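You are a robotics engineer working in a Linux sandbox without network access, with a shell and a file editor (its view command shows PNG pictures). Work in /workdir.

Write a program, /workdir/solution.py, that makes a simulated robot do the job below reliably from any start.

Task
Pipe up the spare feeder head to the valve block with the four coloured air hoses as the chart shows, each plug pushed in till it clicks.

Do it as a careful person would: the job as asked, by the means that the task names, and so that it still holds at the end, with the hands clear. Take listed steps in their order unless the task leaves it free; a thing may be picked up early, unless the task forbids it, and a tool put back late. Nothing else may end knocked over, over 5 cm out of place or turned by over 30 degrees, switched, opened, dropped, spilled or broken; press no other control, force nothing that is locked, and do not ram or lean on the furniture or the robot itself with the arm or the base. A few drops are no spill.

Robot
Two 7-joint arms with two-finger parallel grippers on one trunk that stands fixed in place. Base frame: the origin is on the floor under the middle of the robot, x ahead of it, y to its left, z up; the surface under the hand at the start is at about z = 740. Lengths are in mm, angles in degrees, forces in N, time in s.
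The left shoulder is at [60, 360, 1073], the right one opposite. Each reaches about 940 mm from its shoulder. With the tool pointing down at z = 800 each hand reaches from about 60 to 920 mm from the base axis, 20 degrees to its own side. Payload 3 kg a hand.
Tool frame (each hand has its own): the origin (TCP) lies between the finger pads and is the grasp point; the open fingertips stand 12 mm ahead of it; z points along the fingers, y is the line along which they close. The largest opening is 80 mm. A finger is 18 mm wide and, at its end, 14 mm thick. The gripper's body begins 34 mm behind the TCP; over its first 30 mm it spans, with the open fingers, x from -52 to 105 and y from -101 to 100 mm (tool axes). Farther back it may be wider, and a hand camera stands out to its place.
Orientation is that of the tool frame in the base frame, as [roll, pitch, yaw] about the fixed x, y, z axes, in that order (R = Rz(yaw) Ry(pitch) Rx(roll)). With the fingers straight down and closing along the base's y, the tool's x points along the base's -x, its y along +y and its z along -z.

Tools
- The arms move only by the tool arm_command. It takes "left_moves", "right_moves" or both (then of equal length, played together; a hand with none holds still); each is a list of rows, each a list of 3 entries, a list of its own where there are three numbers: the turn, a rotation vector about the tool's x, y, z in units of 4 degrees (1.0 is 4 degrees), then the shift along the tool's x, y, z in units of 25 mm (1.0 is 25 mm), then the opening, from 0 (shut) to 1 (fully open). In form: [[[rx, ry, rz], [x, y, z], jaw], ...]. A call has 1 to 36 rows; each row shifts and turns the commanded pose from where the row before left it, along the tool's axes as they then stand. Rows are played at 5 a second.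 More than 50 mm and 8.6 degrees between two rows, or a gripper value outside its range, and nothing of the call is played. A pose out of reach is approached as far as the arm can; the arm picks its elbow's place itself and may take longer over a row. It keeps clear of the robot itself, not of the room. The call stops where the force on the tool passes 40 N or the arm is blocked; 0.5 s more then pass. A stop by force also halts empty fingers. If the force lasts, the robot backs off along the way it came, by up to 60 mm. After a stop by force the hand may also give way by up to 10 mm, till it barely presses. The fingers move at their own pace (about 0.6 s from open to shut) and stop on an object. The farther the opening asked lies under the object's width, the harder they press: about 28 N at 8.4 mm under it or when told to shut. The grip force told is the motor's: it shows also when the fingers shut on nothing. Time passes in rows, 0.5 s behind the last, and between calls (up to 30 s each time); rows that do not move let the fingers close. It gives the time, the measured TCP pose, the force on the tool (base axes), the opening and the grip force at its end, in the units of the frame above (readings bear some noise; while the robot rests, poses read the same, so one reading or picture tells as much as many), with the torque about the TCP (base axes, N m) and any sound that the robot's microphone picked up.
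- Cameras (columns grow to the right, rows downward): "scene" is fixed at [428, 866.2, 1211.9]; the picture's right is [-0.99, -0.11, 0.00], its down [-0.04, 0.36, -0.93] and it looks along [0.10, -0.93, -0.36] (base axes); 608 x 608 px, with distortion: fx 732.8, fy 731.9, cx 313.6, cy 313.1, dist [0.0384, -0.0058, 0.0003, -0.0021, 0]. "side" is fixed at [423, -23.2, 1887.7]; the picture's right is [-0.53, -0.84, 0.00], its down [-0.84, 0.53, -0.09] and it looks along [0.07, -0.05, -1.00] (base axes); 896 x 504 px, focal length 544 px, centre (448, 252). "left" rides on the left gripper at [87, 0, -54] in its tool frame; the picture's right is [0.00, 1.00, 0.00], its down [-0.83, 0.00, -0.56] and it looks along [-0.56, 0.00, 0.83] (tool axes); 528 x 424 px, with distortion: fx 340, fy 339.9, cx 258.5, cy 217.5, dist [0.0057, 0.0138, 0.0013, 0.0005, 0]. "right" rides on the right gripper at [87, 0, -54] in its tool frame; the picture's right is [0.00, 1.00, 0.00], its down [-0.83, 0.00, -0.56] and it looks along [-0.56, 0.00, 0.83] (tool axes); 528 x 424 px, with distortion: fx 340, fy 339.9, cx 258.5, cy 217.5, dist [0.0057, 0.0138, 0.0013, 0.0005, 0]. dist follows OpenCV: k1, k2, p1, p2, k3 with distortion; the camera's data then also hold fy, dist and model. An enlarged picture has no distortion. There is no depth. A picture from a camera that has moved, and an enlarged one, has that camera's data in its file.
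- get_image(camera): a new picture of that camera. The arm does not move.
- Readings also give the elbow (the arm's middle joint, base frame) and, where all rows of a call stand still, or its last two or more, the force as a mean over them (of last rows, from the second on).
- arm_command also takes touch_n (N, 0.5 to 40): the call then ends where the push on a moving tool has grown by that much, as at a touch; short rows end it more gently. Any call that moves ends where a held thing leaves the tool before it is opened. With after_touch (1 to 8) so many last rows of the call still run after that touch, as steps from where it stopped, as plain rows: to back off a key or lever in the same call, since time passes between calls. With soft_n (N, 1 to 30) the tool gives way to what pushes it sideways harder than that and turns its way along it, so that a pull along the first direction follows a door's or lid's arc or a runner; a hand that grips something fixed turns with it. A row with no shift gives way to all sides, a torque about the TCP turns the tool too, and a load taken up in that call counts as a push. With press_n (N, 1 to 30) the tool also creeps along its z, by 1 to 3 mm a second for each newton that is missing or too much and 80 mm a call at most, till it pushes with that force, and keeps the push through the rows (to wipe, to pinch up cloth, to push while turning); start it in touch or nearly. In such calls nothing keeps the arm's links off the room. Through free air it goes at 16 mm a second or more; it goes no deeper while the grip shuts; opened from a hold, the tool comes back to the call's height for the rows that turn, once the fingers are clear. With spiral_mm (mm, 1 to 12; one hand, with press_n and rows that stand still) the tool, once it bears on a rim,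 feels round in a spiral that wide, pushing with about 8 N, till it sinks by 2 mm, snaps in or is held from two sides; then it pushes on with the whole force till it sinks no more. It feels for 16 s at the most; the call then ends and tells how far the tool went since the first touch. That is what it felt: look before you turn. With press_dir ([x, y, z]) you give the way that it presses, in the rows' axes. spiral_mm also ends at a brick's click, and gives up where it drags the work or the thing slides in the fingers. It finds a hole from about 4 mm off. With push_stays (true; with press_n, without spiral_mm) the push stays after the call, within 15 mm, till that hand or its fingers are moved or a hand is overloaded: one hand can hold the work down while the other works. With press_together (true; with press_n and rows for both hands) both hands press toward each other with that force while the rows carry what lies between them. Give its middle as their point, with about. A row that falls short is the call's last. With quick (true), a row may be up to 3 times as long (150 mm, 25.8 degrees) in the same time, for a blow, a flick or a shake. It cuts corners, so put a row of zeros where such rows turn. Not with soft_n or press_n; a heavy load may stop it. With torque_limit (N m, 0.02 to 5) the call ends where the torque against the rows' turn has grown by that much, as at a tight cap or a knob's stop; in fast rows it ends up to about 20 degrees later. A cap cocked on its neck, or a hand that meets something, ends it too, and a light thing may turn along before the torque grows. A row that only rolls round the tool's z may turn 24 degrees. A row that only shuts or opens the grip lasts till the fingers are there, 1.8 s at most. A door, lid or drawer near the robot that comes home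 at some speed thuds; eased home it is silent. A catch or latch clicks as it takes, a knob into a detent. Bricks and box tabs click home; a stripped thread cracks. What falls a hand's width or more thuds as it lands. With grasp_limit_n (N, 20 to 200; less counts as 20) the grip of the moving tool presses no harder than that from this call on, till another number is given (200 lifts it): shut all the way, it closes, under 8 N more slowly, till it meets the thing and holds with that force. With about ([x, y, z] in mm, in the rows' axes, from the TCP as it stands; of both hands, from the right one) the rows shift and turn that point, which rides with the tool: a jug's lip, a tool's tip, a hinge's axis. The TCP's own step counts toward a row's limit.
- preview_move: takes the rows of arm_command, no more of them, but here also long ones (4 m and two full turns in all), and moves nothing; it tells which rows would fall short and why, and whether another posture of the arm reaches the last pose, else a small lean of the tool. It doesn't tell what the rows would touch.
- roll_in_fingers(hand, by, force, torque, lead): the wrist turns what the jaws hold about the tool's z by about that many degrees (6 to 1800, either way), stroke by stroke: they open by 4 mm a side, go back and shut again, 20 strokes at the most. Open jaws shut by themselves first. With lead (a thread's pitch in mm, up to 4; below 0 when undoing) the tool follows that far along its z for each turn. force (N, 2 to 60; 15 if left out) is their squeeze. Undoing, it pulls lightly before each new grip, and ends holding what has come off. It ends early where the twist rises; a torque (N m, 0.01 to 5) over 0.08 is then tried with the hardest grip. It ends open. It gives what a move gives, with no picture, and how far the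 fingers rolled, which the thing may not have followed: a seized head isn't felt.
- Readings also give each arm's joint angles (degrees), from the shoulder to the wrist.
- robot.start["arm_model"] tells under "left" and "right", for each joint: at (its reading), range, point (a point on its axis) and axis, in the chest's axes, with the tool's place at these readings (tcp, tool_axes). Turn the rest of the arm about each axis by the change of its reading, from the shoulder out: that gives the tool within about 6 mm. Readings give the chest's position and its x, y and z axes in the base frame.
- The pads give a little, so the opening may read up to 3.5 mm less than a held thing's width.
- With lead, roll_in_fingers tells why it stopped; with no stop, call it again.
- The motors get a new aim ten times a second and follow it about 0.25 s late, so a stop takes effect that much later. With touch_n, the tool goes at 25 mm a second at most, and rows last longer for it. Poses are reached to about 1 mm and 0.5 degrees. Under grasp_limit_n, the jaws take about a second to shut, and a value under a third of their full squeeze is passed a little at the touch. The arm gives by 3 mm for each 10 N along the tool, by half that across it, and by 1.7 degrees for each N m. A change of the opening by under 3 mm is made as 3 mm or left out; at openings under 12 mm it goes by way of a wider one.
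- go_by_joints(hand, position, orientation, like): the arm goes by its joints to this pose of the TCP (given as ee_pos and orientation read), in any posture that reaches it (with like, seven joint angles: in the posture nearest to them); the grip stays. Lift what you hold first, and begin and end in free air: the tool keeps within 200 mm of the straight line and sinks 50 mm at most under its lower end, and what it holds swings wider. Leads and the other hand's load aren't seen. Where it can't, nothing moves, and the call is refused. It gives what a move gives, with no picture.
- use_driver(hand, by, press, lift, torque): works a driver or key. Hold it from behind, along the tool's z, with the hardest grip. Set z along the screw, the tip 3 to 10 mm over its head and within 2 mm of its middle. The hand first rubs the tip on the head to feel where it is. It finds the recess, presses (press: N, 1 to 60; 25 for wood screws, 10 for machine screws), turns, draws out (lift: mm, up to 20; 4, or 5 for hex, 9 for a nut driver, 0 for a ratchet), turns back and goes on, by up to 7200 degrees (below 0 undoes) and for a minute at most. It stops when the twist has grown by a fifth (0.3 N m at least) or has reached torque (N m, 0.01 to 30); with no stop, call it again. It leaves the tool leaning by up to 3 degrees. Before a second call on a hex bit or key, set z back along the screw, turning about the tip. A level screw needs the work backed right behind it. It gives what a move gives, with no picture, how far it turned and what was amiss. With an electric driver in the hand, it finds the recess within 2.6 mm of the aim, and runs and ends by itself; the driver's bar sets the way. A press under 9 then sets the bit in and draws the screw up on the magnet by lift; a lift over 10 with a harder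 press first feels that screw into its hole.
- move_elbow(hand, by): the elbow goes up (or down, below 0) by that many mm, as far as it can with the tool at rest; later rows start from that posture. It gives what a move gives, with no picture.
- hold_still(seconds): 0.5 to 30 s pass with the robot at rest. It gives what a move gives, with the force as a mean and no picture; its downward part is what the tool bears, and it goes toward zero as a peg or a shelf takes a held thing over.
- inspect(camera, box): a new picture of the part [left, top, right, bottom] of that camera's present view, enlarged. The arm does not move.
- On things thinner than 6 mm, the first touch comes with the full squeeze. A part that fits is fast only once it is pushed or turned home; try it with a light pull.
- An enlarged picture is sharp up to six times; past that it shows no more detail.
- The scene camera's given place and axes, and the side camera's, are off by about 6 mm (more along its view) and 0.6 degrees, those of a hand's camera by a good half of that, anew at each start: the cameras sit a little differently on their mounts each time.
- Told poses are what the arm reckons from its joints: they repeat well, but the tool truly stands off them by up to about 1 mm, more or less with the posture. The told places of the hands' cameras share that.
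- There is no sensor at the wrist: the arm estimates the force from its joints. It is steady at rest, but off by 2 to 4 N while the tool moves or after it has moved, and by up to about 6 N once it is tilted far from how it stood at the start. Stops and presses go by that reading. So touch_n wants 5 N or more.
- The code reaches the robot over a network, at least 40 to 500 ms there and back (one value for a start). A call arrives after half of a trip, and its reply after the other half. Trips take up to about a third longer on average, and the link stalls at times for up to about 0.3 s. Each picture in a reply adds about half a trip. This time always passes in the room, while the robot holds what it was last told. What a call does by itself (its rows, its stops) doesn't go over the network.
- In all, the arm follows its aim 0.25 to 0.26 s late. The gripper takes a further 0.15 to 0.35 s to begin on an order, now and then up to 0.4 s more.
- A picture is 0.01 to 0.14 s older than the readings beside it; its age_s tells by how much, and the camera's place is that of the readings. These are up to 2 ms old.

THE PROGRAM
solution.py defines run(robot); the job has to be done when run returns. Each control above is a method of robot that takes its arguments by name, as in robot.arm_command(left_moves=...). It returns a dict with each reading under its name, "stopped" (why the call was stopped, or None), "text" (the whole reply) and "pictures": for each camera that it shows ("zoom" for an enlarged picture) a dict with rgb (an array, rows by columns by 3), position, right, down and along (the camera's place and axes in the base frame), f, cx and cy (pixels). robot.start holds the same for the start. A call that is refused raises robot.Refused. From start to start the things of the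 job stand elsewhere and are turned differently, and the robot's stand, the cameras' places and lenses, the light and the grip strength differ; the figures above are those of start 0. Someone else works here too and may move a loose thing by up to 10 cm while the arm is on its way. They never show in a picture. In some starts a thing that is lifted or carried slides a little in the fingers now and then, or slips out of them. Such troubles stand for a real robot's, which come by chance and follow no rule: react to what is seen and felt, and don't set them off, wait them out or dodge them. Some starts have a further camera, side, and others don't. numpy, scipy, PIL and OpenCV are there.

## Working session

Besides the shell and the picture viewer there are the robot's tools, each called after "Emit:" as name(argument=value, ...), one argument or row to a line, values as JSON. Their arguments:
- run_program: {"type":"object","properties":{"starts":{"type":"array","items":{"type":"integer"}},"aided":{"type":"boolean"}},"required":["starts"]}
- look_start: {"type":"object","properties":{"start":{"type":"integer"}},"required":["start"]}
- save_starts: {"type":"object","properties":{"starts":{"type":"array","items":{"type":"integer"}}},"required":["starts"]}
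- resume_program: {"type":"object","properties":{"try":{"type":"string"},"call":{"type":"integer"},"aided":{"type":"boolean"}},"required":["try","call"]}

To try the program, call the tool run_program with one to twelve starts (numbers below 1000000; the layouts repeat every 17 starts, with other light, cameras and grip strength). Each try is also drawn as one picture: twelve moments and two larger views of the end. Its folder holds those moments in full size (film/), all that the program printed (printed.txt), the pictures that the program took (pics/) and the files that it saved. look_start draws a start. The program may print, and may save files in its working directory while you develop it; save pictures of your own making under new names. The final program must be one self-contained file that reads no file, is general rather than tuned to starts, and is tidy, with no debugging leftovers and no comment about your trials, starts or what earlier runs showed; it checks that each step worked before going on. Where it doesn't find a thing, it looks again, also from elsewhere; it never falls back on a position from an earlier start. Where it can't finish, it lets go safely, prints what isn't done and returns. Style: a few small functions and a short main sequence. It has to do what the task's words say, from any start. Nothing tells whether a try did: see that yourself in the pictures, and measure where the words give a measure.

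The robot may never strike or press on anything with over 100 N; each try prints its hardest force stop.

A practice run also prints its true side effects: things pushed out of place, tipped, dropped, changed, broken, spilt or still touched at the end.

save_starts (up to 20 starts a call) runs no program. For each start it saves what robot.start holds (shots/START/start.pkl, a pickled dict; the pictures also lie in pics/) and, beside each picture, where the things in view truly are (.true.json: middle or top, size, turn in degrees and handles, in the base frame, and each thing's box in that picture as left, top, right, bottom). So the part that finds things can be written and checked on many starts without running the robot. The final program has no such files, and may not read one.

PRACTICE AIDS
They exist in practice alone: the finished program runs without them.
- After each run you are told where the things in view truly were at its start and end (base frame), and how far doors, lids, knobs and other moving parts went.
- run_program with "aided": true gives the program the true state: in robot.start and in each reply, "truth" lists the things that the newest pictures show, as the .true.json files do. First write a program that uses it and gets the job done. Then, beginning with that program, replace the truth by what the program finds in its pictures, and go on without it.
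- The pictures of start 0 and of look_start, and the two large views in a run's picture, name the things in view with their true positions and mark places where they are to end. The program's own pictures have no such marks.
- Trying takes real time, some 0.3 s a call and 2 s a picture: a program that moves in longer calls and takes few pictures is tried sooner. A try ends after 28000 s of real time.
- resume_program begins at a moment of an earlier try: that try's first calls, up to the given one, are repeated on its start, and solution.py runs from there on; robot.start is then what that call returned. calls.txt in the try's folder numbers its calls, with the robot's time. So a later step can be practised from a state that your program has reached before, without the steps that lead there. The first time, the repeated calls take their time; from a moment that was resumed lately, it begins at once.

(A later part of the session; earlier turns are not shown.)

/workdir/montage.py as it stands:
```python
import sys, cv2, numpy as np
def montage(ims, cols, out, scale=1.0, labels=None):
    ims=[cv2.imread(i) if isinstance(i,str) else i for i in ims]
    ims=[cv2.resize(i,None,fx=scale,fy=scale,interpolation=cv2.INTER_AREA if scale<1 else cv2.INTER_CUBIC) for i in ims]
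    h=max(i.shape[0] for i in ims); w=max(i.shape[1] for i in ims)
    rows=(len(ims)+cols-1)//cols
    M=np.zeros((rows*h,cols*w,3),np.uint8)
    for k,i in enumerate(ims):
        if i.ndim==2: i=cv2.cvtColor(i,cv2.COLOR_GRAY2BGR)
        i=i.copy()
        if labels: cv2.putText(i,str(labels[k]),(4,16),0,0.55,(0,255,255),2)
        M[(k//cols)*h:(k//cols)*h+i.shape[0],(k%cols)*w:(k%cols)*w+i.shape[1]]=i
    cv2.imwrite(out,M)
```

```bash
cd /workdir && cat src/j_moves.py src/k_main.py wrap.py
```

```text
# ---------------------------------------------------------------- handling

def let_go(arm):
    """Open the fingers a little and lift the hand clear."""
    arm.set_gap(AJAR)
    arm.go(arm.aim.shifted(-40 * arm.aim.axes[:, 2]), step=12)
    arm.go(arm.aim.at_height(max(arm.aim.place[2], 910)))


def take(arm, pose, least, most):
    """Come down on a thing and grip it; its width must read between least and most."""
    arm.gap = AJAR
    arm.go(pose.shifted(22 * UP), step=25)
    arm.move(pose, step=4, touch_n=10)
    if arm.pose.place[2] > pose.place[2] + 3:
        raise Trouble("the fingers came down on something")
    arm.set_gap(0.0)
    if not least < arm.opening < most:
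        raise Trouble(f"the grip closed at {arm.opening:.1f} mm")


def look_at_plug(arm, guess):
    """Measure a plug from two sides on the way down to it."""
    views = []
    for pose in (Pose(guess.middle + 130 * UP, guess.yaw, 5), guess.grip().shifted(55 * UP)):
        arm.go(pose, rest=2)
        views.append(arm.look_closely(arm.look(), guess.middle, 80))
    plug, misfit = fit_plug(guess, views, np.array([10, 10, 4, 20, 8]))
    LOG('   lying', guess.local(plug.middle), round(plug.yaw - guess.yaw), round(plug.pitch, 1), round(misfit, 2)); TRUTH(plug)
    if misfit > 0.8 or abs(plug.pitch) > 20 or np.linalg.norm(plug.middle - guess.middle) > 25:
        raise Trouble(f"the {plug.colour} plug does not lie as it seemed to")
    if plug.middle[2] < BENCH_Z + SLEEVE_RADIUS + 1.5 and abs(plug.pitch) < 4:
        return Plug(plug.colour, [*plug.middle[:2], BENCH_Z + SLEEVE_RADIUS], plug.yaw)
    return plug


def holds(site, end):
    """Where a loose end can be held, best first: the hand's pose, the way to the plug, and how far off its middle is."""
    beyond, found = covered(site, end, piped(site)).max(initial=0), []
    if end.plug and not beyond:
        found.append((end.plug.grip(), end.plug.yaw, GRIP_BACK))
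    for run in range(max(beyond + 30, 50), len(end.line) - 50, 8):
        way = site.bench.yaw + wrap(yaw_of(end.line[run - 8] - end.line[run + 8]) - site.bench.yaw)
        pose = Pose(end.line[run], site.bench.yaw + wrap(2 * (way - site.bench.yaw)) / 2, 0)
        found.append((pose.at_height(BENCH_Z + 12.7), way, run - SLEEVE_HALF))
    return [hold for hold in found if hand_fits(site, hold[0]) and fingers_fit(site, end.colour, hold[0])]


def plan_shift(site, end, spans):
    """An arm, and its poses for taking hold of a loose end and for laying it down at a free place."""
    bench = site.bench
    for (grip, way, off), place in itertools.product(holds(site, end)[:15:2], free_places(site, end, spans)[:40:10]):
        yaw = np.clip(grip.yaw - way, -85, 85) + bench.yaw
        inward, leftward = bench.local(place - off * heading(way + yaw - grip.yaw))
        drop = Pose(bench.at(max(inward, 15 - BENCH_DEPTH), leftward, grip.place[2] + 2), yaw, grip.lean)
        arm = hand_fits(site, drop) and site.arm_for(grip.at_height(900), grip, drop, drop.at_height(900))
        if arm:
            return arm, grip, drop
    raise Trouble(f"there is no room to take hold of the {end.colour} hose")


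def shift(site, end, spans):
    """Lay a loose end at a free place, holding it by its plug or else by the hose behind that."""
    arm, grip, drop = plan_shift(site, end, spans)
    LOG('SHIFT', end.colour, end.side, arm.hand, 'lean', grip.lean, site.bench.local(grip.place), round(grip.yaw - site.bench.yaw), '->', site.bench.local(drop.place), round(drop.yaw - site.bench.yaw))
    site.make_room(arm)
    if grip.lean:
        take(arm, look_at_plug(arm, end.plug).grip(), 11.5, 16.0)
    else:
        arm.go(grip.at_height(900))
        take(arm, grip, 1.0, 8.0)
    arm.go(arm.aim.shifted(25 * UP), drop.shifted(25 * UP), drop, step=15)
    let_go(arm)


def aim_held_plug(arm, home):
    """Look how the plug sits in the fingers; the hand's pose that puts it home, or None if it sits askew."""
    guess = Plug(home.colour, arm.pose.place, arm.pose.yaw, arm.pose.lean - GRIP_LEAN).varied(GRIP_BACK, up=-GRIP_UP)
    view = arm.look_closely(arm.look(), guess.middle, 50)
    fits = [fit_plug(guess.varied(pitch=pitch), [view], np.array([4, 1, 4, 2, 12])) for pitch in (0, -12, 12)]
    plug, misfit = min(fits, key=lambda fit: fit[1])
    along, aside, up = plug.local(arm.pose.place)
    lean = arm.pose.lean - plug.pitch
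    LOG('   held', np.array([along, aside, up]), 'lean', round(lean, 1), 'yaw', round(plug.yaw - guess.yaw, 1), round(misfit, 2)); TRUTH(plug)
    if misfit > 0.8 or not (14 < lean < 30 and -13 < along < -2 and 2 < up < 13):
        return None
    return Pose(home.varied(along, up=up).middle, home.yaw, lean)


def click_in(arm, home, goal):
    """Feel the pin into its socket and push till it clicks; False if it has not found the socket."""
    def short():
        return (goal.place - arm.pose.place) @ home.axis

    idle = arm.force
    arm.move(rest=5, press_n=30, spiral_mm=4, press_dir=(home.axis @ arm.aim.axes).tolist())
    LOG('   spiral', arm.clicked, home.local(arm.pose.place) - home.local(goal.place), (arm.force - idle) @ np.array([home.axis, home.side, home.top]).T)
    arm.aim, clicked = arm.pose, arm.clicked
    for angle in range(0, 1800, 110):
        if clicked or short() > PIN_LENGTH - 5:
            break
        force = arm.force - idle
        push, wobble = -force @ home.axis, heading(angle)[:2] @ np.array([home.side, home.top])
        ease = (force + push * home.axis + 2 * wobble * (push > 25)) / 8
        arm.move(arm.aim.shifted(np.clip((33 - push) / 4, -1, 2.5) * home.axis + ease), rest=2)
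        clicked = arm.clicked
        LOG('   push', arm.clicked, home.local(arm.pose.place) - home.local(goal.place), (arm.force - idle) @ np.array([home.axis, home.side, home.top]).T)
    arm.move(arm.pose, step=3)
    return clicked or short() <= PIN_LENGTH - 5


def route(site, end):
    """Poses from above a lying plug to above the front of its socket; the first plug of a hose goes well round."""
    lift, over = end.plug.grip().at_height(CARRY_Z), end.home.varied(-PIN_LENGTH - 5).grip().at_height(CARRY_Z)
    inward, leftward = site.bench.local(lift.place)
    back = -100 if end.mate.in_socket else -190
    clear = Pose(site.bench.at(min(inward, back), leftward, CARRY_Z), lift.yaw, lift.lean)
    return [lift, clear, Pose(site.bench.at(back, end.leftward, CARRY_Z), over.yaw, over.lean), over]


def connect(site, end, arm):
    """Pick up a lying plug and click it into its socket; lay it down again if that fails."""
    LOG('CONNECT', end.colour, end.side, arm.hand, site.bench.local(end.plug.middle), round(end.plug.yaw - site.bench.yaw))
    site.make_room(arm)
    end.plug = look_at_plug(arm, end.plug)
    path = route(site, end)
    take(arm, end.plug.grip(), 11.5, 16.0)
    arm.go(*path, step=20, rest=2)
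    for _ in range(2):
        goal = aim_held_plug(arm, end.home)
        if goal is None:
            break
        front = goal.shifted(-(PIN_LENGTH + 4) * end.home.axis)
        arm.go(front, step=8, rest=2)
        if click_in(arm, end.home, goal):
            return let_go(arm)
        arm.go(front, path[-1], step=8, rest=2)
    arm.go(*path[::-1], end.plug.grip().shifted(6 * UP), step=15)
    raise Trouble(f"the {end.colour} plug did not go in")


def push_home(site, end):
    """Take hold of a plug that stands proud of its socket and push it on."""
    LOG('PUSH HOME', end.colour, end.side)
    grip = end.plug.grip()
    arm = site.arm_for(grip.at_height(900), grip)
    if arm is None:
        raise Trouble(f"the {end.colour} plug is out of reach")
    site.make_room(arm)
    arm.go(grip.at_height(900))
    take(arm, grip, 11.5, 16.0)
    click_in(arm, end.home, end.home.grip())
    let_go(arm)

# ---------------------------------------------------------------- the job

def next_end(site, tries):
    """The end to work on: that of a hose already begun, else of the hose nearest the sockets, the leading end first."""
    def order(end):
        inward, leftward = site.bench.local(end.line.mean(0))
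        outward = end.side * ((end.leftward + end.mate.leftward) / 2 - leftward)
        return tries[end] // 6, not end.in_socket, not end.mate.in_socket, round(np.hypot(inward, leftward)), -outward

    return min((end for end in site.ends if not end.done and end.line is not None), key=order, default=None)


def arm_to_connect(site, end):
    """The arm that can pick up an end's plug as it lies and bring it to its socket, or None."""
    if end.plug is None or len(covered(site, end, piped(site))):
        return None
    grip = end.plug.grip()
    if hand_fits(site, grip) and fingers_fit(site, end.colour, grip):
        return site.arm_for(grip.at_height(880), grip, *route(site, end), end.home.grip())
    return None


def work_on(site, end, tries):
    """Take one step towards getting an end's plug home."""
    if end.in_socket:
        return push_home(site, end)
    spans = [other for other in site.ends if other.colour in piped(site)]
    for other in in_the_way(site, end):
        if tries[other, end.colour] < 2:
            tries[other, end.colour] += 1
            return shift(site, other, spans + [end])
    tries[end] += 1
    arm = arm_to_connect(site, end) if tries[end] % 4 else None
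    return connect(site, end, arm) if arm else shift(site, end, spans)


def recover(arms):
    for arm in arms:
        if arm.pose.place[2] < 880:
            let_go(arm)


def pipe_up(site):
    tries = collections.Counter()
    for _ in range(45):
        try:
            site.survey(); SNAP(site)
            end = next_end(site, tries)
            if end is None:
                return
            work_on(site, end, tries)
        except Trouble as trouble:
            print("Trying again:", trouble); LOG('TROUBLE', trouble)
            recover(site.arms)
    site.survey()


def run(robot):
    arms = [Arm(robot, hand) for hand in HANDS]
    try:
        blocks = measure_blocks(arms, find_blocks(arms))
        site = Site(arms, blocks, read_chart(arms, bench_frame(blocks)))
        pipe_up(site)
    except Trouble as trouble:
        print("Not done:", trouble)
        return
    missing = [f"{end.colour} plug" for end in site.ends if not end.done]
    print("Not done: " + ", ".join(missing) if missing else "All eight plugs are clicked in.")

# ======== development wrapper
import pickle, time as _time
np.set_printoptions(precision=1,suppress=True,linewidth=200)
_LOG=open('log.txt','w',buffering=1)
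def LOG(*a): print(*a,file=_LOG)
class _Spy:
    def __init__(s,r): s.r=r; s.start=r.start; s.Refused=r.Refused; s.n=0; s.last=r.start
    def __getattr__(s,name):
        f=getattr(s.r,name)
        def call(**k):
            s.n+=1
            try: r=f(**k)
            except s.r.Refused as e: LOG('#',s.n,name,'REFUSED',e); raise
            s.last=r
            h='left' if 'left_moves' in k or k.get('hand')=='left' else 'right'
            extra=[l for l in r['text'].splitlines() if not l.startswith(('time','left_','right_','chest','left joints','right joints','truth'))]
            if name in('get_image','inspect'): LOG('#',s.n,name,k['camera'])
            elif name=='preview_move':
                if 'short' in r['text']: LOG('#',s.n,name,h,r['text'][:260].replace('\n',' '))
            else: LOG('#',s.n,r['time'],h[0],len(k.get(h+'_moves',[])),{a:b for a,b in k.items() if 'moves' not in a and a!='press_dir'} or '',r[h+'_ee_pos'],r[h+'_orientation'],'F',r[h+'_contact_force'],'o',r[h+'_opening'],'J',np.round(r[h+'_joint angles']).astype(int).tolist(),extra or '')
            return r
        return call
_run=run
def run(robot):
    global SPY
    SPY=_Spy(robot); _run(SPY)
def TRUTH(plug):
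    T=[t for t in SPY.last.get('truth') or [] if t['name']==plug.colour+' hose plug']
    if T:
        t=min(T,key=lambda t:np.linalg.norm(t['centre']-plug.middle))
        LOG('      truth-est',plug.local(np.array(t['centre'])),'yaw',round(wrap(t['yaw']+90-plug.yaw)),'tilt',t['tilt'])
def SNAP(site,n=[0]):
    if not n[0]: pickle.dump(dict(blocks=[(b.middle,b.yaw) for b in site.blocks],mounts=[a.mount for a in site.arms],gains=[a.gains for a in site.arms]),open('cal.pkl','wb'))
    im=np.zeros(site.map.places.shape,np.uint8)
    for c,b in dict(red=(0,0,255),yellow=(0,255,255),green=(0,255,0),blue=(255,140,0)).items(): im[site.map.masks[c]]=b
    im=im[::-1,::-1].copy()
    def px(p): i,l=site.bench.local(p); return int(round(BENCH_HALF-1-l)),int(round(BESIDE_BLOCKS-1-i))
    for b in site.blocks: cv2.line(im,px(b.at(4,100,790)),px(b.at(4,-100,790)),(130,130,130),6)
    for e in site.ends:
        if e.in_socket: cv2.circle(im,px(e.home.middle+30*e.home.axis),7,(255,255,255) if e.done else (255,0,255),-1)
        elif e.plug: cv2.arrowedLine(im,px(e.plug.middle),px(e.plug.middle+28*e.plug.axis),(255,255,255),2)
    cv2.imwrite(f'map{n[0]:02d}.png',im); LOG('SURVEY',n[0],'done',sum(e.done for e in site.ends)); n[0]+=1
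```

```bash
cd /workdir && grep -v '^#' runs/017_start2/log.txt | cut -c1-170 | head -230
```

```text
   socket red 1 -2537.5 -0.0 0.03
   socket yellow 1 10.3 0.1 0.94
   socket green 1 -2532.2 -0.0 0.01
   socket blue 1 -2536.3 -0.0 0.01
   socket red -1 -63.2 35.1 0.44
   socket green -1 -33.0 -80.4 1.52
   socket blue -1 -2718.4 -0.0 0.02
SURVEY 0 done 0
SHIFT yellow 1 left lean 20.0 [-142.1  149. ] 2 -> [-187.   148.7] 0
   lying [-0.6 -0.5  0.2] 1 0.9 0.16
      truth-est [ 1.7 -0.3 -0.7] yaw 0 tilt 90
   socket red 1 -2572.6 -0.0 0.03
   socket yellow 1 10.1 0.3 0.97
   socket green 1 -2571.4 -0.0 0.01
   socket blue 1 -2572.6 -0.0 0.01
   socket red -1 -63.1 35.1 0.47
   socket yellow -1 10.1 0.4 0.84
   socket green -1 -32.8 -80.3 1.47
   socket blue -1 -2744.4 0.0 0.02
SURVEY 1 done 0
SHIFT yellow -1 right lean 20.0 [-154.7   42.5] -8 -> [-187.   -82.7] 0
   lying [-1.5  0.   0.2] 2 -2.0 0.2
      truth-est [ 1.5 -0.6  0.4] yaw 0 tilt 87
   socket red 1 -2598.2 -0.0 0.03
   socket yellow 1 10.0 0.4 0.99
   socket green 1 -2596.0 -0.0 0.02
   socket blue 1 -2598.0 -0.0 0.02
   socket red -1 -63.3 34.8 0.5
   socket green -1 -33.2 -80.6 1.54
   socket blue -1 -2725.2 0.0 0.02
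SURVEY 2 done 0
SHIFT red 1 left lean 0.0 [-75.8  47. ] -23 -> [-143.9   25.5] 0
   socket red 1 -2525.8 -0.0 0.17
   socket yellow 1 9.9 0.6 0.9
   socket green 1 -2581.1 -0.0 0.02
   socket blue 1 -2582.3 -0.0 0.02
   socket red -1 -67.0 35.5 0.36
   socket green -1 -32.8 -80.5 1.47
   socket blue -1 -2712.7 0.0 0.02
SURVEY 3 done 0
CONNECT red 1 left [-98.7  26.9] -4
   lying [-1.9 -0.8  0.3] 4 0.6 0.17
      truth-est [ 1.9 -0.3  0.1] yaw 0 tilt 90
   held [-6.2 -0.2  7.2] lean 19.1 yaw 0.5 0.46
      truth-est [ 2.5 -0.2 -1.2] yaw 0 tilt 90
   spiral True [ 0.7 -0.6  0.3] [-8.5  0.5  1.2]
   socket red 1 1.8 1.0 0.41
   socket yellow 1 10.0 0.3 0.94
   socket green 1 -2545.9 -0.0 0.01
   socket blue 1 -2548.2 -0.0 0.01
   socket red -1 -2716.9 0.0 0.02
   socket yellow -1 9.8 0.2 0.94
   socket green -1 -33.9 -80.4 1.2
   socket blue -1 -2716.7 0.0 0.02
SURVEY 4 done 1
CONNECT red -1 right [-160.3    8.7] -65
   lying [ 0.2 -0.4 -0.5] 3 -1.0 0.29
      truth-est [ 1.9 -1.6  1. ] yaw 0 tilt 89
   held [-5.5 -0.5  6.8] lean 21.5 yaw -0.7 0.57
      truth-est [ 3.5  0.1 -0.5] yaw 0 tilt 88
   spiral True [-1.3 -0.2  0.2] [-9.5 -2.   0.1]
   socket red 1 2.3 0.8 0.51
   socket yellow 1 10.2 0.4 0.94
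   socket green 1 -2630.2 -0.0 0.02
   socket blue 1 -2633.6 -0.0 0.02
   socket red -1 1.5 1.0 0.52
   socket yellow -1 9.9 0.4 0.83
   socket green -1 -33.6 -80.2 1.07
   socket blue -1 -2709.4 0.0 0.02
SURVEY 5 done 2
CONNECT yellow -1 right [-178.9  -82.2] -14
   lying [ 0.3 -1.3 -0.2] 0 0.8 0.16
      truth-est [ 1.7 -0.7  0.7] yaw 0 tilt 90
   held [-6.5 -0.3  8.1] lean 18.9 yaw -0.7 0.47
      truth-est [ 1.6  0.3 -0.1] yaw 0 tilt 90
   spiral True [ 0.2 -0.6 -0.2] [-9.2 -0.7  1.4]
   socket red 1 2.1 0.5 0.35
   socket yellow 1 10.1 0.0 0.95
   socket green 1 -2610.7 0.0 0.02
   socket blue 1 -2610.4 0.0 0.02
   socket red -1 1.1 0.8 0.49
   socket yellow -1 1.4 0.9 0.39
   socket green -1 -32.3 -79.4 1.63
   socket blue -1 -2662.5 -0.0 0.02
SURVEY 6 done 3
CONNECT yellow 1 left [-212.6   13.3] 87
   lying [1.8 1.6 0.4] -1 0.3 0.12
      truth-est [ 1.6 -0.   0.1] yaw 0 tilt 90
   held [-8.7  0.1  8.5] lean 19.1 yaw 0.4 0.5
      truth-est [ 2.7  0.7 -0.6] yaw 0 tilt 91
   spiral True [ 0.7 -0.7  0.6] [-8.2  2.5  0.8]
   socket red 1 1.8 0.9 0.45
   socket yellow 1 2.3 0.7 1.01
   socket green 1 -2615.4 -0.0 0.02
   socket blue 1 -2616.9 -0.0 0.02
   socket red -1 1.5 1.2 0.55
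   socket yellow -1 1.6 1.2 0.39
   socket green -1 -33.2 -80.2 1.42
   socket blue -1 -2752.2 0.0 0.02
SURVEY 7 done 3
TROUBLE there is no room to take hold of the yellow hose
   socket red 1 1.9 0.9 0.43
   socket yellow 1 2.3 0.7 0.86
   socket green 1 -2613.5 -0.0 0.02
   socket blue 1 -2615.1 -0.0 0.02
   socket red -1 1.4 1.2 0.58
   socket yellow -1 1.6 1.3 0.45
   socket green -1 -33.0 -80.2 1.47
   socket blue -1 -2752.2 0.0 0.02
SURVEY 8 done 4
SHIFT green 1 right lean 0.0 [-130.3 -176.4] -16 -> [-215.9 -235.8] 0
   socket red 1 1.9 0.7 0.34
   socket yellow 1 2.2 0.6 0.86
   socket green 1 -2578.2 -0.0 0.01
   socket blue 1 -2579.4 -0.0 0.01
   socket red -1 1.4 0.9 0.61
   socket yellow -1 1.7 1.0 0.37
   socket green -1 -2761.5 -0.0 0.02
   socket blue -1 -2761.8 -0.0 0.02
SURVEY 9 done 4
CONNECT green 1 right [ -93.6 -242.9] 9
   lying [-2.8 -0.6 -0.4] -7 1.0 0.14
      truth-est [1.7 0.4 0.8] yaw 0 tilt 90
   held [-11.8  -0.6   7.9] lean 18.9 yaw 0.2 0.46
      truth-est [-1.2 -0.1  1.2] yaw -1 tilt 90
   spiral True [ 4.4  0.3 -0.8] [-8.2 -1.  -0.2]
   socket red 1 2.0 0.7 0.38
   socket yellow 1 2.3 0.5 0.92
   socket green 1 0.2 1.5 0.63
   socket blue 1 -2587.8 -0.0 0.02
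   socket red -1 1.4 1.0 0.47
   socket yellow -1 1.6 1.2 0.36
   socket green -1 -2655.9 0.0 0.02
   socket blue -1 -2654.6 0.0 0.02
SURVEY 10 done 5
CONNECT green -1 right [-202.7 -149.5] -85
   lying [ 2.   0.  -0.3] 3 0.1 0.23
      truth-est [ 2.  -1.6  0.8] yaw 0 tilt 90
   held [-10.5  -0.2   9.2] lean 32.8 yaw -2.4 0.56
      truth-est [ 0.5 -0.   3.3] yaw 2 tilt 90
TROUBLE the green plug did not go in
   socket red 1 1.9 0.8 0.36
   socket yellow 1 2.3 0.7 0.91
   socket green 1 0.5 1.5 0.52
   socket blue 1 -2598.7 -0.0 0.02
   socket red -1 1.9 1.0 0.5
   socket yellow -1 2.1 1.2 0.34
   socket green -1 -2626.7 -0.0 0.02
   socket blue -1 -2627.4 -0.0 0.02
SURVEY 11 done 5
CONNECT green -1 right [-198.9 -148.3] -82
   lying [ 0.7 -0.  -0. ] -1 -0.0 0.22
      truth-est [ 2.2 -1.6  0.5] yaw 0 tilt 90
   held [-4.7 -0.7  7.6] lean 39.2 yaw 0.3 0.59
      truth-est [ 7.2 -0.2  1.9] yaw -1 tilt 90
TROUBLE the green plug did not go in
   socket red 1 2.3 0.9 0.46
   socket yellow 1 2.2 0.7 0.96
   socket green 1 0.3 1.4 0.58
   socket blue 1 -2592.2 -0.0 0.02
   socket red -1 1.5 1.0 0.55
   socket yellow -1 1.9 1.1 0.42
   socket green -1 -2668.0 0.0 0.02
   socket blue -1 -2667.9 0.0 0.02
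SURVEY 12 done 5
CONNECT green -1 right [-195.8 -146.7] -82
   lying [ 0.4  0.1 -0. ] -1 -0.3 0.23
      truth-est [ 2.7 -1.6 -0.5] yaw 0 tilt 90
   held [-4.4 -0.2  7.7] lean 39.6 yaw 0.3 0.49
      truth-est [ 7.5 -0.2  2.3] yaw -1 tilt 90
TROUBLE the green plug did not go in
   socket red 1 2.1 0.6 0.37
   socket yellow 1 2.4 0.4 0.96
   socket green 1 0.4 1.1 0.57
   socket blue 1 -2561.1 -0.0 0.01
   socket red -1 1.9 1.1 0.65
   socket yellow -1 2.2 1.1 0.31
   socket green -1 -2727.7 -0.0 0.02
   socket blue -1 -2731.2 -0.0 0.02
SURVEY 13 done 5
SHIFT green -1 right lean 20.0 [-192.4 -136.2] -85 -> [-217.  -126.4] 0
   lying [ 2.2 -0.2 -0.5] 4 0.0 0.17
      truth-est [ 2. -2.  0.] yaw 0 tilt 90
   socket red 1 2.0 1.0 0.27
   socket yellow 1 2.4 0.8 0.85
   socket green 1 0.4 1.4 0.54
   socket blue 1 -2625.5 -0.0 0.02
   socket red -1 1.9 0.9 0.53
   socket yellow -1 2.2 1.0 0.38
   socket green -1 -2766.6 -0.0 0.02
   socket blue -1 -2768.3 -0.0 0.02
SURVEY 14 done 5
CONNECT green -1 right [-226.3 -134.7] -77
   lying [0.4 0.1 0.5] 3 -1.5 0.1
      truth-est [ 2.2 -1.6  0.1] yaw -1 tilt 89
   held [-8.1 -0.2  6.5] lean 38.8 yaw -0.7 0.51
      truth-est [2.8 0.3 1.2] yaw 0 tilt 88
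TROUBLE the green plug did not go in
   socket red 1 2.0 0.9 0.47
   socket yellow 1 2.2 0.7 0.94
   socket green 1 0.4 1.5 0.54
   socket blue 1 -2568.5 -0.0 0.01
   socket red -1 1.7 1.1 0.56
   socket yellow -1 2.1 1.3 0.46
   socket green -1 -2685.5 -0.0 0.02
   socket blue -1 -2685.7 -0.0 0.02
SURVEY 15 done 5
CONNECT green -1 right [-220.9 -131.6] -74
   lying [ 2.2  0.  -0.5] 3 -1.1 0.1
      truth-est [ 1.5 -2.   1. ] yaw -1 tilt 88
   held [-10.6  -0.2  10. ] lean 33.3 yaw -3.5 0.53
      truth-est [-0.5  0.6  3.5] yaw 3 tilt 89
TROUBLE the green plug did not go in
   socket red 1 2.0 0.8 0.38
   socket yellow 1 2.3 0.7 0.96
   socket green 1 0.4 1.3 0.61
   socket blue 1 -2604.9 -0.0 0.02
   socket red -1 1.9 1.2 0.63
   socket yellow -1 2.2 1.2 0.45
   socket green -1 -2727.5 -0.0 0.02
   socket blue -1 -2728.8 -0.0 0.02
SURVEY 16 done 5
CONNECT blue -1 left [-41.3 299.3] -34
   lying [-0.4 -2.5  0.5] 1 0.5 0.22
      truth-est [ 1.5  0.5 -1. ] yaw 0 tilt 90
   held [-8.8 -0.3  7.3] lean 29.7 yaw 2.7 0.61
      truth-est [ 2.6 -0.8  2.2] yaw -3 tilt 91
   spiral False [-7.1 -0.2 -4.5] [-11.6  -1.2   0.9]
   push False [-7.1 -0.2 -4.5] [-7.5  0.1  3. ]
   push False [-7.1 -0.2 -4.5] [-15.3   2.2   4.1]
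```

```bash
cd /workdir && grep -n -A32 'CONNECT green -1' runs/017_start2/log.txt | sed -n 1,70p | cut -c1-220; ls runs/017_start2/pics | wc -l; ls runs/017_start2; cat show.py
```

```text
376:CONNECT green -1 right [-202.7 -149.5] -85
377-# 262 392.3 l 7  [343.9, 590.4, 1109.7] [-179.9, -10.0, -168.7] F [-1.8, -0.3, 0.3] o 80.0 J [-72, -33, 30, 139, 10, 79, -39] 
378-# 263 396.0 r 15  [464.9, -24.8, 877.9] [179.7, 5.0, 106.3] F [0.9, 0.3, 0.3] o 79.5 J [46, 15, -5, 131, -6, 36, 119] 
379-# 264 get_image right
380-# 265 inspect right
381-# 266 398.3 r 5  [463.7, -18.3, 810.8] [-179.9, 20.1, 106.2] F [-0.3, -0.1, -0.5] o 79.5 J [82, 33, -37, 124, 4, 40, 119] 
382-# 267 get_image right
383-# 268 inspect right
384-   lying [ 2.   0.  -0.3] 3 0.1 0.23
385-      truth-est [ 2.  -1.6  0.8] yaw 0 tilt 90
386-# 269 400.6 r 2  [463.9, -20.9, 777.6] [179.9, 20.4, 109.1] F [-0.4, 1.3, -0.3] o 26.6 J [85, 40, -39, 124, 11, 35, 112] 
387-# 270 402.5 r 6 {'touch_n': 10} [463.8, -19.7, 755.6] [179.9, 20.4, 109.1] F [-0.4, 0.0, 1.4] o 26.6 J [88, 45, -41, 122, 20, 35, 107] 
388-# 271 403.8 r 2  [463.8, -19.6, 755.6] [179.9, 20.4, 109.1] F [-0.6, -0.1, 1.5] o 13.8 J [88, 45, -41, 122, 20, 34, 107] 
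389-# 272 409.1 r 23  [625.7, 8.4, 825.2] [180.0, 20.1, -168.8] F [-0.4, -0.1, -0.4] o 13.8 J [47, 38, -14, 112, -1, 13, 27] 
390-# 273 get_image right
391-# 274 inspect right
392-   held [-10.5  -0.2   9.2] lean 32.8 yaw -2.4 0.56
393-      truth-est [ 0.5 -0.   3.3] yaw 2 tilt 90
394-# 275 415.4 r 24  [463.8, -20.0, 762.2] [179.8, 20.1, 109.6] F [0.0, -1.4, 0.1] o 13.8 J [89, 44, -42, 123, 20, 34, 106] 
395-TROUBLE the green plug did not go in
396-# 276 416.9 r 2  [463.9, -20.2, 762.3] [179.8, 20.1, 109.0] F [-0.1, -1.7, 0.2] o 26.9 J [89, 44, -42, 123, 20, 35, 106] 
397-# 277 418.4 r 4  [459.1, -7.3, 799.8] [179.8, 20.1, 109.0] F [-0.6, 1.1, -1.7] o 26.9 J [92, 40, -46, 123, 17, 39, 108] 
398-# 278 419.7 r 3  [459.3, -7.2, 910.2] [179.8, 20.0, 109.1] F [-1.3, 0.2, -0.9] o 26.9 J [106, 31, -62, 124, 11, 51, 108] 
399-# 279 423.6 r 16  [569.6, -74.9, 1110.4] [180.0, -24.7, -168.7] F [0.4, -0.4, -1.1] o 80.0 J [63, 29, -49, 80, 23, 105, 4] 
400-# 280 426.9 l 9  [482.5, 354.2, 1108.8] [179.8, -25.0, -168.3] F [0.9, 0.8, 0.7] o 80.0 J [-70, -18, 63, 118, 15, 96, -3] 
401-# 281 get_image left
402-# 282 get_image right
403-# 283 inspect left
404-   socket red 1 1.9 0.8 0.36
405-   socket yellow 1 2.3 0.7 0.91
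406-   socket green 1 0.5 1.5 0.52
407-   socket blue 1 -2598.7 -0.0 0.02
408-# 284 inspect right
--
414:CONNECT green -1 right [-198.9 -148.3] -82
415-# 286 432.8 l 7  [344.1, 591.3, 1109.9] [180.0, -10.1, -168.8] F [0.7, 1.1, -0.1] o 80.0 J [-72, -33, 30, 139, 10, 79, -39] 
416-# 287 436.6 r 15  [468.9, -22.9, 878.2] [-180.0, 5.2, 109.1] F [0.4, -1.1, 1.0] o 80.0 J [100, 30, -59, 128, 32, 42, 90] 
417-# 288 get_image right
418-# 289 inspect right
419-# 290 438.8 r 5  [466.5, -16.6, 811.1] [179.8, 20.0, 108.9] F [-0.1, 0.2, 0.9] o 80.0 J [100, 46, -54, 123, 29, 42, 99] 
420-# 291 get_image right
421-# 292 inspect right
422-   lying [ 0.7 -0.  -0. ] -1 -0.0 0.22
423-      truth-est [ 2.2 -1.6  0.5] yaw 0 tilt 90
424-# 293 440.6 r 2  [467.5, -16.6, 777.7] [-180.0, 20.1, 108.5] F [0.4, -0.1, 1.2] o 27.4 J [98, 50, -51, 121, 32, 41, 98] 
425-# 294 442.5 r 6 {'touch_n': 10} [467.6, -16.6, 755.9] [-180.0, 20.1, 108.5] F [-0.7, 1.1, 1.0] o 27.4 J [96, 52, -48, 120, 34, 39, 98] 
426-# 295 444.0 r 2  [467.6, -16.6, 756.0] [-180.0, 20.1, 108.5] F [-0.6, 1.1, 0.8] o 13.8 J [96, 52, -48, 120, 34, 39, 98] 
427-# 296 449.2 r 23  [625.9, 8.5, 826.2] [-179.8, 20.1, -168.3] F [-0.4, 0.5, -0.7] o 13.8 J [56, 39, -21, 111, 14, 14, 16] 
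428-# 297 get_image right
429-# 298 inspect right
430-   held [-4.7 -0.7  7.6] lean 39.2 yaw 0.3 0.59
431-      truth-est [ 7.2 -0.2  1.9] yaw -1 tilt 90
432-# 299 455.5 r 24  [467.8, -16.5, 762.9] [179.9, 20.4, 108.3] F [-0.4, 0.3, -0.5] o 13.8 J [96, 52, -50, 120, 33, 40, 98] 
433-TROUBLE the green plug did not go in
434-# 300 457.0 r 2  [467.8, -16.5, 762.8] [179.9, 20.4, 108.3] F [-0.3, 0.5, -0.4] o 26.9 J [96, 52, -50, 120, 33, 40, 98] 
435-# 301 458.5 r 4  [463.1, -3.7, 800.2] [179.9, 20.4, 108.3] F [-1.1, -1.1, -1.0] o 26.9 J [100, 48, -54, 121, 30, 44, 100] 
436-# 302 459.8 r 3  [462.3, -3.4, 910.6] [179.7, 20.0, 108.3] F [0.1, -0.1, -2.0] o 26.9 J [111, 38, -68, 122, 22, 54, 102] 
437-# 303 463.7 r 16  [570.3, -74.3, 1111.3] [-179.9, -24.9, -168.6] F [1.3, -0.9, -0.4] o 80.0 J [64, 30, -50, 79, 24, 106, 3] 
438-# 304 467.0 l 9  [482.9, 355.0, 1109.0] [180.0, -24.9, -168.6] F [0.8, -1.8, -0.4] o 80.0 J [-70, -17, 62, 118, 15, 96, -2] 
439-# 305 get_image left
440-# 306 get_image right
441-# 307 inspect left
442-   socket red 1 2.3 0.9 0.46
443-   socket yellow 1 2.2 0.7 0.96
444-   socket green 1 0.3 1.4 0.58
445-   socket blue 1 -2592.2 -0.0 0.02
446-# 308 inspect right
--
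452:CONNECT green -1 right [-195.8 -146.7] -82
453-# 310 473.3 l 7  [343.9, 590.9, 1110.7] [179.9, -10.2, -168.5] F [-0.1, 1.1, -1.9] o 80.0 J [-72, -33, 30, 139, 10, 79, -38] 
570
cal.pkl
calls.txt
film
film.png
log.txt
map00.png
map01.png
map02.png
map03.png
map04.png
map05.png
map06.png
map07.png
map08.png
map09.png
map10.png
map11.png
map12.png
map13.png
map14.png
map15.png
map16.png
map17.png
map18.png
map19.png
map20.png
map21.png
map22.png
map23.png
map24.png
map25.png
map26.png
map27.png
map28.png
map29.png
map30.png
map31.png
map32.png
map33.png
map34.png
map35.png
map36.png
map37.png
map38.png
map39.png
map40.png
map41.png
map42.png
map43.png
map44.png
pics
printed.txt
solution.py
import sys,glob
from montage import *
d=sys.argv[1]; cols=int(sys.argv[2]); sc=float(sys.argv[3])
f=sorted(glob.glob(f'runs/{d}*/pics/*.png'))
f=[x for x in f if '000_' not in x.split('/')[-1]]
if len(sys.argv)>4:
    ids=[]
    for a in sys.argv[4:]:
        if '-' in a: lo,hi=a.split('-'); ids+=list(range(int(lo),int(hi)+1))
        else: ids.append(int(a))
    f=[x for x in f if int(x.split('/')[-1].split('_')[0]) in ids]
ims=[cv2.imread(x) for x in f]
ims=[cv2.resize(i,None,fx=min(528/i.shape[1],424/i.shape[0]),fy=min(528/i.shape[1],424/i.shape[0]),interpolation=cv2.INTER_AREA) for i in ims]
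montage(ims,cols,'v/a.png',sc,[x.split('/')[-1][:-4] for x in f])
```

```bash
cd /workdir && ls runs/017_start2/pics | grep png | sed -n 95,135p | tr '\n' ' '; head -5 runs/017_start2/calls.txt; grep -n "inspect\|get_image" runs/017_start2/calls.txt | head -3; cat dev.py
```

```text
286_zoom.png 296_left.png 297_right.png 298_zoom.png 299_zoom.png 304_right.png 305_zoom.png 307_right.png 308_zoom.png 313_right.png 314_zoom.png 322_left.png 323_right.png 324_zoom.png 325_zoom.png 329_right.png 330_zoom.png 332_right.png 334_zoom.png 339_right.png 340_zoom.png 348_left.png 349_right.png 350_zoom.png 351_zoom.png 355_right.png 356_zoom.png 358_right.png 359_zoom.png 365_right.png 366_zoom.png 375_left.png 376_right.png 377_zoom.png 378_zoom.png 383_right.png 384_zoom.png 386_right.png 387_zoom.png 397_left.png 398_right.png 1 2.2 s arm_command
2 2.4 s get_image
3 4.7 s arm_command
4 4.8 s get_image
5 7.9 s arm_command
2:2 2.4 s get_image
4:4 4.8 s get_image
9:9 13.7 s get_image
import glob, json, sys, os, numpy as np, cv2
from geo import load
from montage import montage
np.set_printoptions(precision=1,suppress=True,linewidth=200)
def source(): return ''.join(open(f).read() for f in sorted(glob.glob('/workdir/src/*.py')))
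exec(compile(source(),'main','exec'))
def truth(s):
    T={}
    for c in ['scene','side','left','right']:
        for t in json.load(open(f'/workdir/shots/{s}/pics/000_{c}.true.json'))['things']: T[(t['name'],tuple(t['centre']))]=t
    return list(T.values())
import pickle
def saved_survey(run):
    R=glob.glob(f'/workdir/runs/{run}')[0]+'/'
    cal=pickle.load(open(R+'cal.pkl','rb')); blocks=[Block(*b) for b in cal['blocks']]; bench=bench_frame(blocks)
    fs=[sorted(glob.glob(R+f'pics/*_{h}.png'))[-1][:-4] for h in HANDS]
    views=[View(load(f),cal['gains'][h]).mounted(cal['mounts'][h]) for h,f in enumerate(fs)]
    return Map(views,bench),bench,blocks
BGR=dict(red=(0,0,255),yellow=(0,255,255),green=(0,255,0),blue=(255,140,0))
def draw(S):
    im=np.zeros(S.places.shape,np.uint8)
    for c,b in BGR.items(): im[S.masks[c]]=b
    return im[::-1,::-1].copy()
def px(bench,p):
    i,l=bench.local(p); return int(round(BENCH_HALF-1-l)),int(round(BESIDE_BLOCKS-1-i))
SAVED=[f'015_start{s}' for s in (2,4,5,9,10,11,14,15,16)]+['016_start6','016_start13']

def LOG(*a): print(*a)
def TRUTH(p): pass
class FakeArm:
    def __init__(s,h): s.hand=h; s.side=1 if h=='left' else -1
    def reaches(s,*p): return True
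CHART={'red': (0, 1), 'yellow': (2, 3), 'green': (3, 2), 'blue': (1, 0)}
```

```bash
cd /workdir && python3 show.py 017_start2 3 1.0 285 286 313 314 339 340
```

```text
(no output)
```

View /workdir/v/a.png

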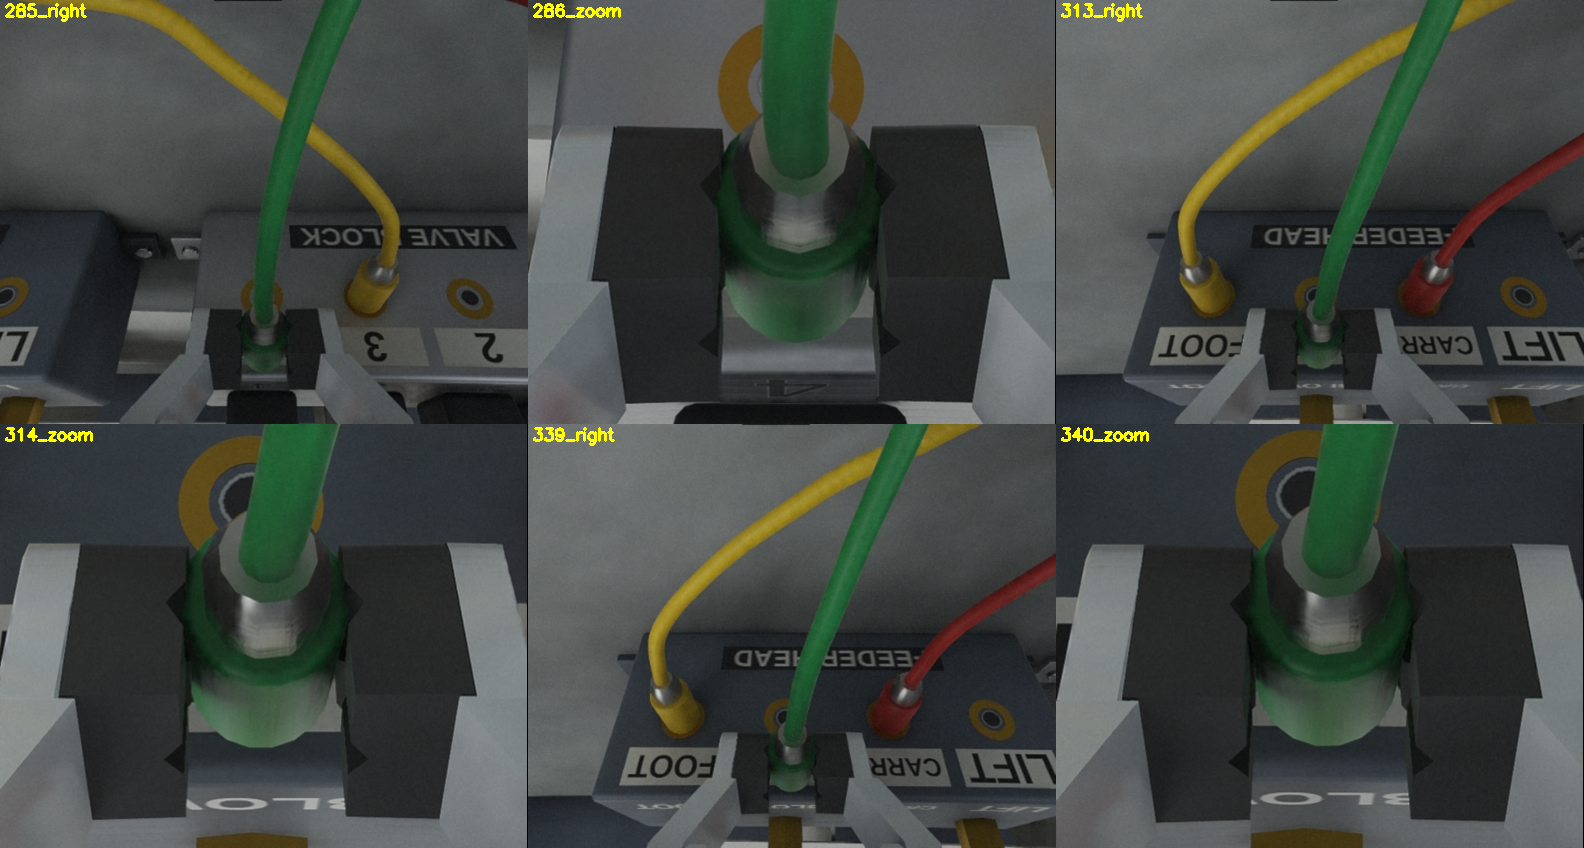

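```bash
cd /workdir && grep -v '^#' runs/017_start0/log.txt | grep -v '   socket' | cut -c1-150 | head -130
```

```text
SURVEY 0 done 0
SHIFT yellow 1 left lean 20.0 [-113.3  101. ] -6 -> [-187.    95.5] 0
   lying [-2.6  0.2  0.1] 3 0.9 0.13
      truth-est [ 1.6  0.2 -0.6] yaw 0 tilt 90
SURVEY 1 done 0
SHIFT yellow -1 left lean 20.0 [-136.1   14.2] 8 -> [-187.    40.4] 0
   lying [-0.4  1.  -0.7] 0 1.1 0.14
      truth-est [1.2 0.3 1.2] yaw 0 tilt 90
SURVEY 2 done 0
SHIFT blue -1 left lean 20.0 [-148.8  221.1] -37 -> [-127.   222.7] 0
   lying [-0.9 -1.1 -0.9] 0 0.9 0.13
      truth-est [1.2 0.  0.4] yaw 0 tilt 90
SURVEY 3 done 0
CONNECT red 1 left [-56.6 -35.8] -3
   lying [-2.7 -1.3 -0.4] -5 0.9 0.11
      truth-est [ 2.3  0.5 -0.2] yaw 0 tilt 90
   held [-5.5  0.3  8.8] lean 18.1 yaw -0.2 0.37
      truth-est [ 3.5  0.7 -0.1] yaw 0 tilt 90
   spiral True [-0.6  0.2 -0. ] [-8.   0.2  0.3]
SURVEY 4 done 1
SHIFT red -1 left lean 0.0 [-219.2   63.1] -68 -> [-249.9  -23.7] 0
SURVEY 5 done 1
SHIFT blue -1 left lean 0.0 [-196.7  227.1] -3 -> [-280.   233.8] 0
SURVEY 6 done 1
SHIFT red -1 left lean 0.0 [-265.2   66.2] -32 -> [-267.9  -12.8] 0
TROUBLE the left hand did not arrive (stopped in row 3 (left hand): the force on the tool passed its limit at 41 N (the readings are from after the st
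SURVEY 7 done 1
CONNECT red -1 left [-177.9  130. ] 75
   lying [1.  1.2 1.5] 0 -10.0 0.15
      truth-est [2.5 0.5 0.5] yaw 2 tilt 79
   held [-2.3  0.5  6.4] lean 36.8 yaw -1.2 0.65
      truth-est [6.9 1.  1.7] yaw 1 tilt 89
TROUBLE the red plug did not go in
SURVEY 8 done 1
SHIFT red -1 left lean 20.0 [-177.4  122.1] 79 -> [-147.   140.3] 0
   lying [1.  1.4 1.6] -5 -10.0 0.13
      truth-est [ 2.2 -0.4  0.3] yaw 2 tilt 79
SURVEY 9 done 1
CONNECT red -1 left [-153.6  149. ] 36
   lying [ 0.4  0.8 -1. ] 0 0.9 0.08
      truth-est [1.9 0.7 0.4] yaw 0 tilt 90
   held [-1.3  0.2  8. ] lean 20.2 yaw -0.7 0.73
      truth-est [ 5.2  0.  -0.4] yaw 0 tilt 90
TROUBLE the red plug did not go in
SURVEY 10 done 1
CONNECT red -1 left [-155.7  151.9] 41
   lying [-0.4  1.1 -0.4] 0 -2.0 0.1
      truth-est [2.1 0.4 1. ] yaw 1 tilt 87
   held [1.4 0.4 7.4] lean 24.3 yaw -1.1 0.62
      truth-est [ 8.9  0.7 -0.7] yaw 2 tilt 87
TROUBLE the red plug did not go in
SURVEY 11 done 1
SHIFT yellow -1 left lean 0.0 [-190.3   46.5] 16 -> [-249.9   39.8] 0
TROUBLE the grip closed at 14.0 mm
SURVEY 12 done 1
SHIFT yellow -1 left lean 0.0 [-193.6   48. ] 15 -> [-257.9   40.3] 0
TROUBLE the grip closed at 13.8 mm
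SURVEY 13 done 1
SHIFT yellow -1 left lean 0.0 [-193.4   50.2] 20 -> [-249.9   39.5] 0
TROUBLE the grip closed at 14.0 mm
SURVEY 14 done 1
SHIFT yellow -1 left lean 0.0 [-193.2   53.1] 9 -> [-249.9   39.4] 0
TROUBLE the grip closed at 13.8 mm
SURVEY 15 done 1
SHIFT yellow -1 left lean 0.0 [-196.5   52.7] 15 -> [-259.9   39.6] 0
TROUBLE the grip closed at 13.6 mm
SURVEY 16 done 1
SHIFT yellow -1 left lean 0.0 [-180.4   54.8] 40 -> [-235.9   39.4] 0
TROUBLE the grip closed at 13.8 mm
SURVEY 17 done 1
SHIFT yellow 1 left lean 0.0 [-273.    87.5] -2 -> [-267.9  276. ] 0
SURVEY 18 done 1
SHIFT red -1 left lean 0.0 [-237.7  224.7] -84 -> [-187.9  138.6] 0
SURVEY 19 done 1
SHIFT blue -1 left lean 0.0 [-292.   294.9] -90 -> [-267.9   57.2] 0
TROUBLE the grip closed at 0.0 mm
SURVEY 20 done 1
SHIFT blue -1 left lean 0.0 [-292.1  291. ] -90 -> [-267.9   55.2] 0
TROUBLE the grip closed at 0.0 mm
SURVEY 21 done 1
SHIFT yellow 1 left lean 0.0 [-200.4  232.7] -16 -> [-157.9  249.5] 0
SURVEY 22 done 1
CONNECT yellow 1 left [-123.6  248.4] -4
   lying [-2.2 -0.7 -0. ] 4 0.8 0.17
      truth-est [ 2.  -0.3  0.5] yaw 0 tilt 90
   held [-6.8  0.4  7.9] lean 18.6 yaw -0.4 0.42
      truth-est [3.5 0.4 0.1] yaw 1 tilt 90
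   spiral True [-1.   0.4 -0.3] [-7.6  0.9  0.1]
SURVEY 23 done 2
SHIFT yellow -1 right lean 20.0 [-101.    -5.4] -16 -> [-97.  -82.1] 0
   lying [-0.6 -1.1 -0.1] -13 0.8 0.21
      truth-est [1.7 0.4 0.6] yaw 0 tilt 90
SURVEY 24 done 2
SHIFT blue -1 left lean 0.0 [-175.4  288.3] 7 -> [-203.9  278.3] 0
TROUBLE the fingers came down on something
SURVEY 25 done 2
CONNECT blue -1 left [-160.3  295.6] 19
   lying [-1.1 -0.1 -0.6] -1 1.1 0.12
      truth-est [2.  0.6 0.1] yaw 0 tilt 90
   held [-13.9   0.3  10.4] lean 40.0 yaw -0.5 0.48
      truth-est [-3.1  0.9  5.1] yaw 0 tilt 90
TROUBLE the blue plug did not go in
SURVEY 26 done 2
CONNECT blue -1 left [-160.8  293.6] 19
   lying [-2.2 -0.2  0.1] -2 -2.3 0.12
      truth-est [1.9 0.6 0.5] yaw 0 tilt 87
   held [-25.1   0.6  19. ] lean 15.0 yaw -0.6 0.45
      truth-est [-14.2   0.5  10.3] yaw 1 tilt 87
TROUBLE the blue plug did not go in
SURVEY 27 done 2
SHIFT blue -1 left lean 20.0 [-221.8  202.7] -71 -> [-237.   232.7] 0
   lying [-0.4 -1.3 -0.4] -1 0.2 0.19
      truth-est [1.6 0.4 0.9] yaw 0 tilt 90
SURVEY 28 done 2
CONNECT blue -1 left [-230.4  230.1] 1
   lying [ 0.  -0.5 -0.6] -5 0.7 0.11
      truth-est [2.1 0.2 1.1] yaw 0 tilt 90
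   held [-4.1  0.3  9.1] lean 23.3 yaw -1.9 1.3
      truth-est [6.1 0.5 0. ] yaw 2 tilt 90
TROUBLE the blue plug did not go in
SURVEY 29 done 2
CONNECT blue -1 left [-229.2  226.3] -3
   lying [-0.8 -0.2 -0.3] -4 -0.2 0.11
      truth-est [2.2 0.9 0.8] yaw 0 tilt 89
   held [-6.9  0.5  9. ] lean 24.3 yaw -2.4 0.92
      truth-est [4.4 1.1 1.1] yaw 2 tilt 89
TROUBLE the blue plug did not go in
SURVEY 30 done 2
CONNECT blue 1 left [-273.7  303.3] 56
   lying [-1.1  0.3  0. ] -2 -0.4 0.23
```

```bash
cd /workdir && cat > maps.py <<'E'
import sys,glob,cv2
from montage import *
d=sys.argv[1]; cols=int(sys.argv[2]); sc=float(sys.argv[3]); ids=[]
for a in sys.argv[4:]:
    if '-' in a: lo,hi=a.split('-'); ids+=list(range(int(lo),int(hi)+1))
    else: ids.append(int(a))
f=sorted(glob.glob(f'runs/{d}/map*.png'))
if ids: f=[x for x in f if int(x[-6:-4]) in ids]
ims=[cv2.copyMakeBorder(cv2.imread(x),1,1,1,1,cv2.BORDER_CONSTANT,value=(90,90,90)) for x in f]
montage(ims,cols,'v/m.png',sc,[x[-6:-4] for x in f])
E
python3 maps.py 017_start0 3 0.55 0-20
```

```text
(no output)
```

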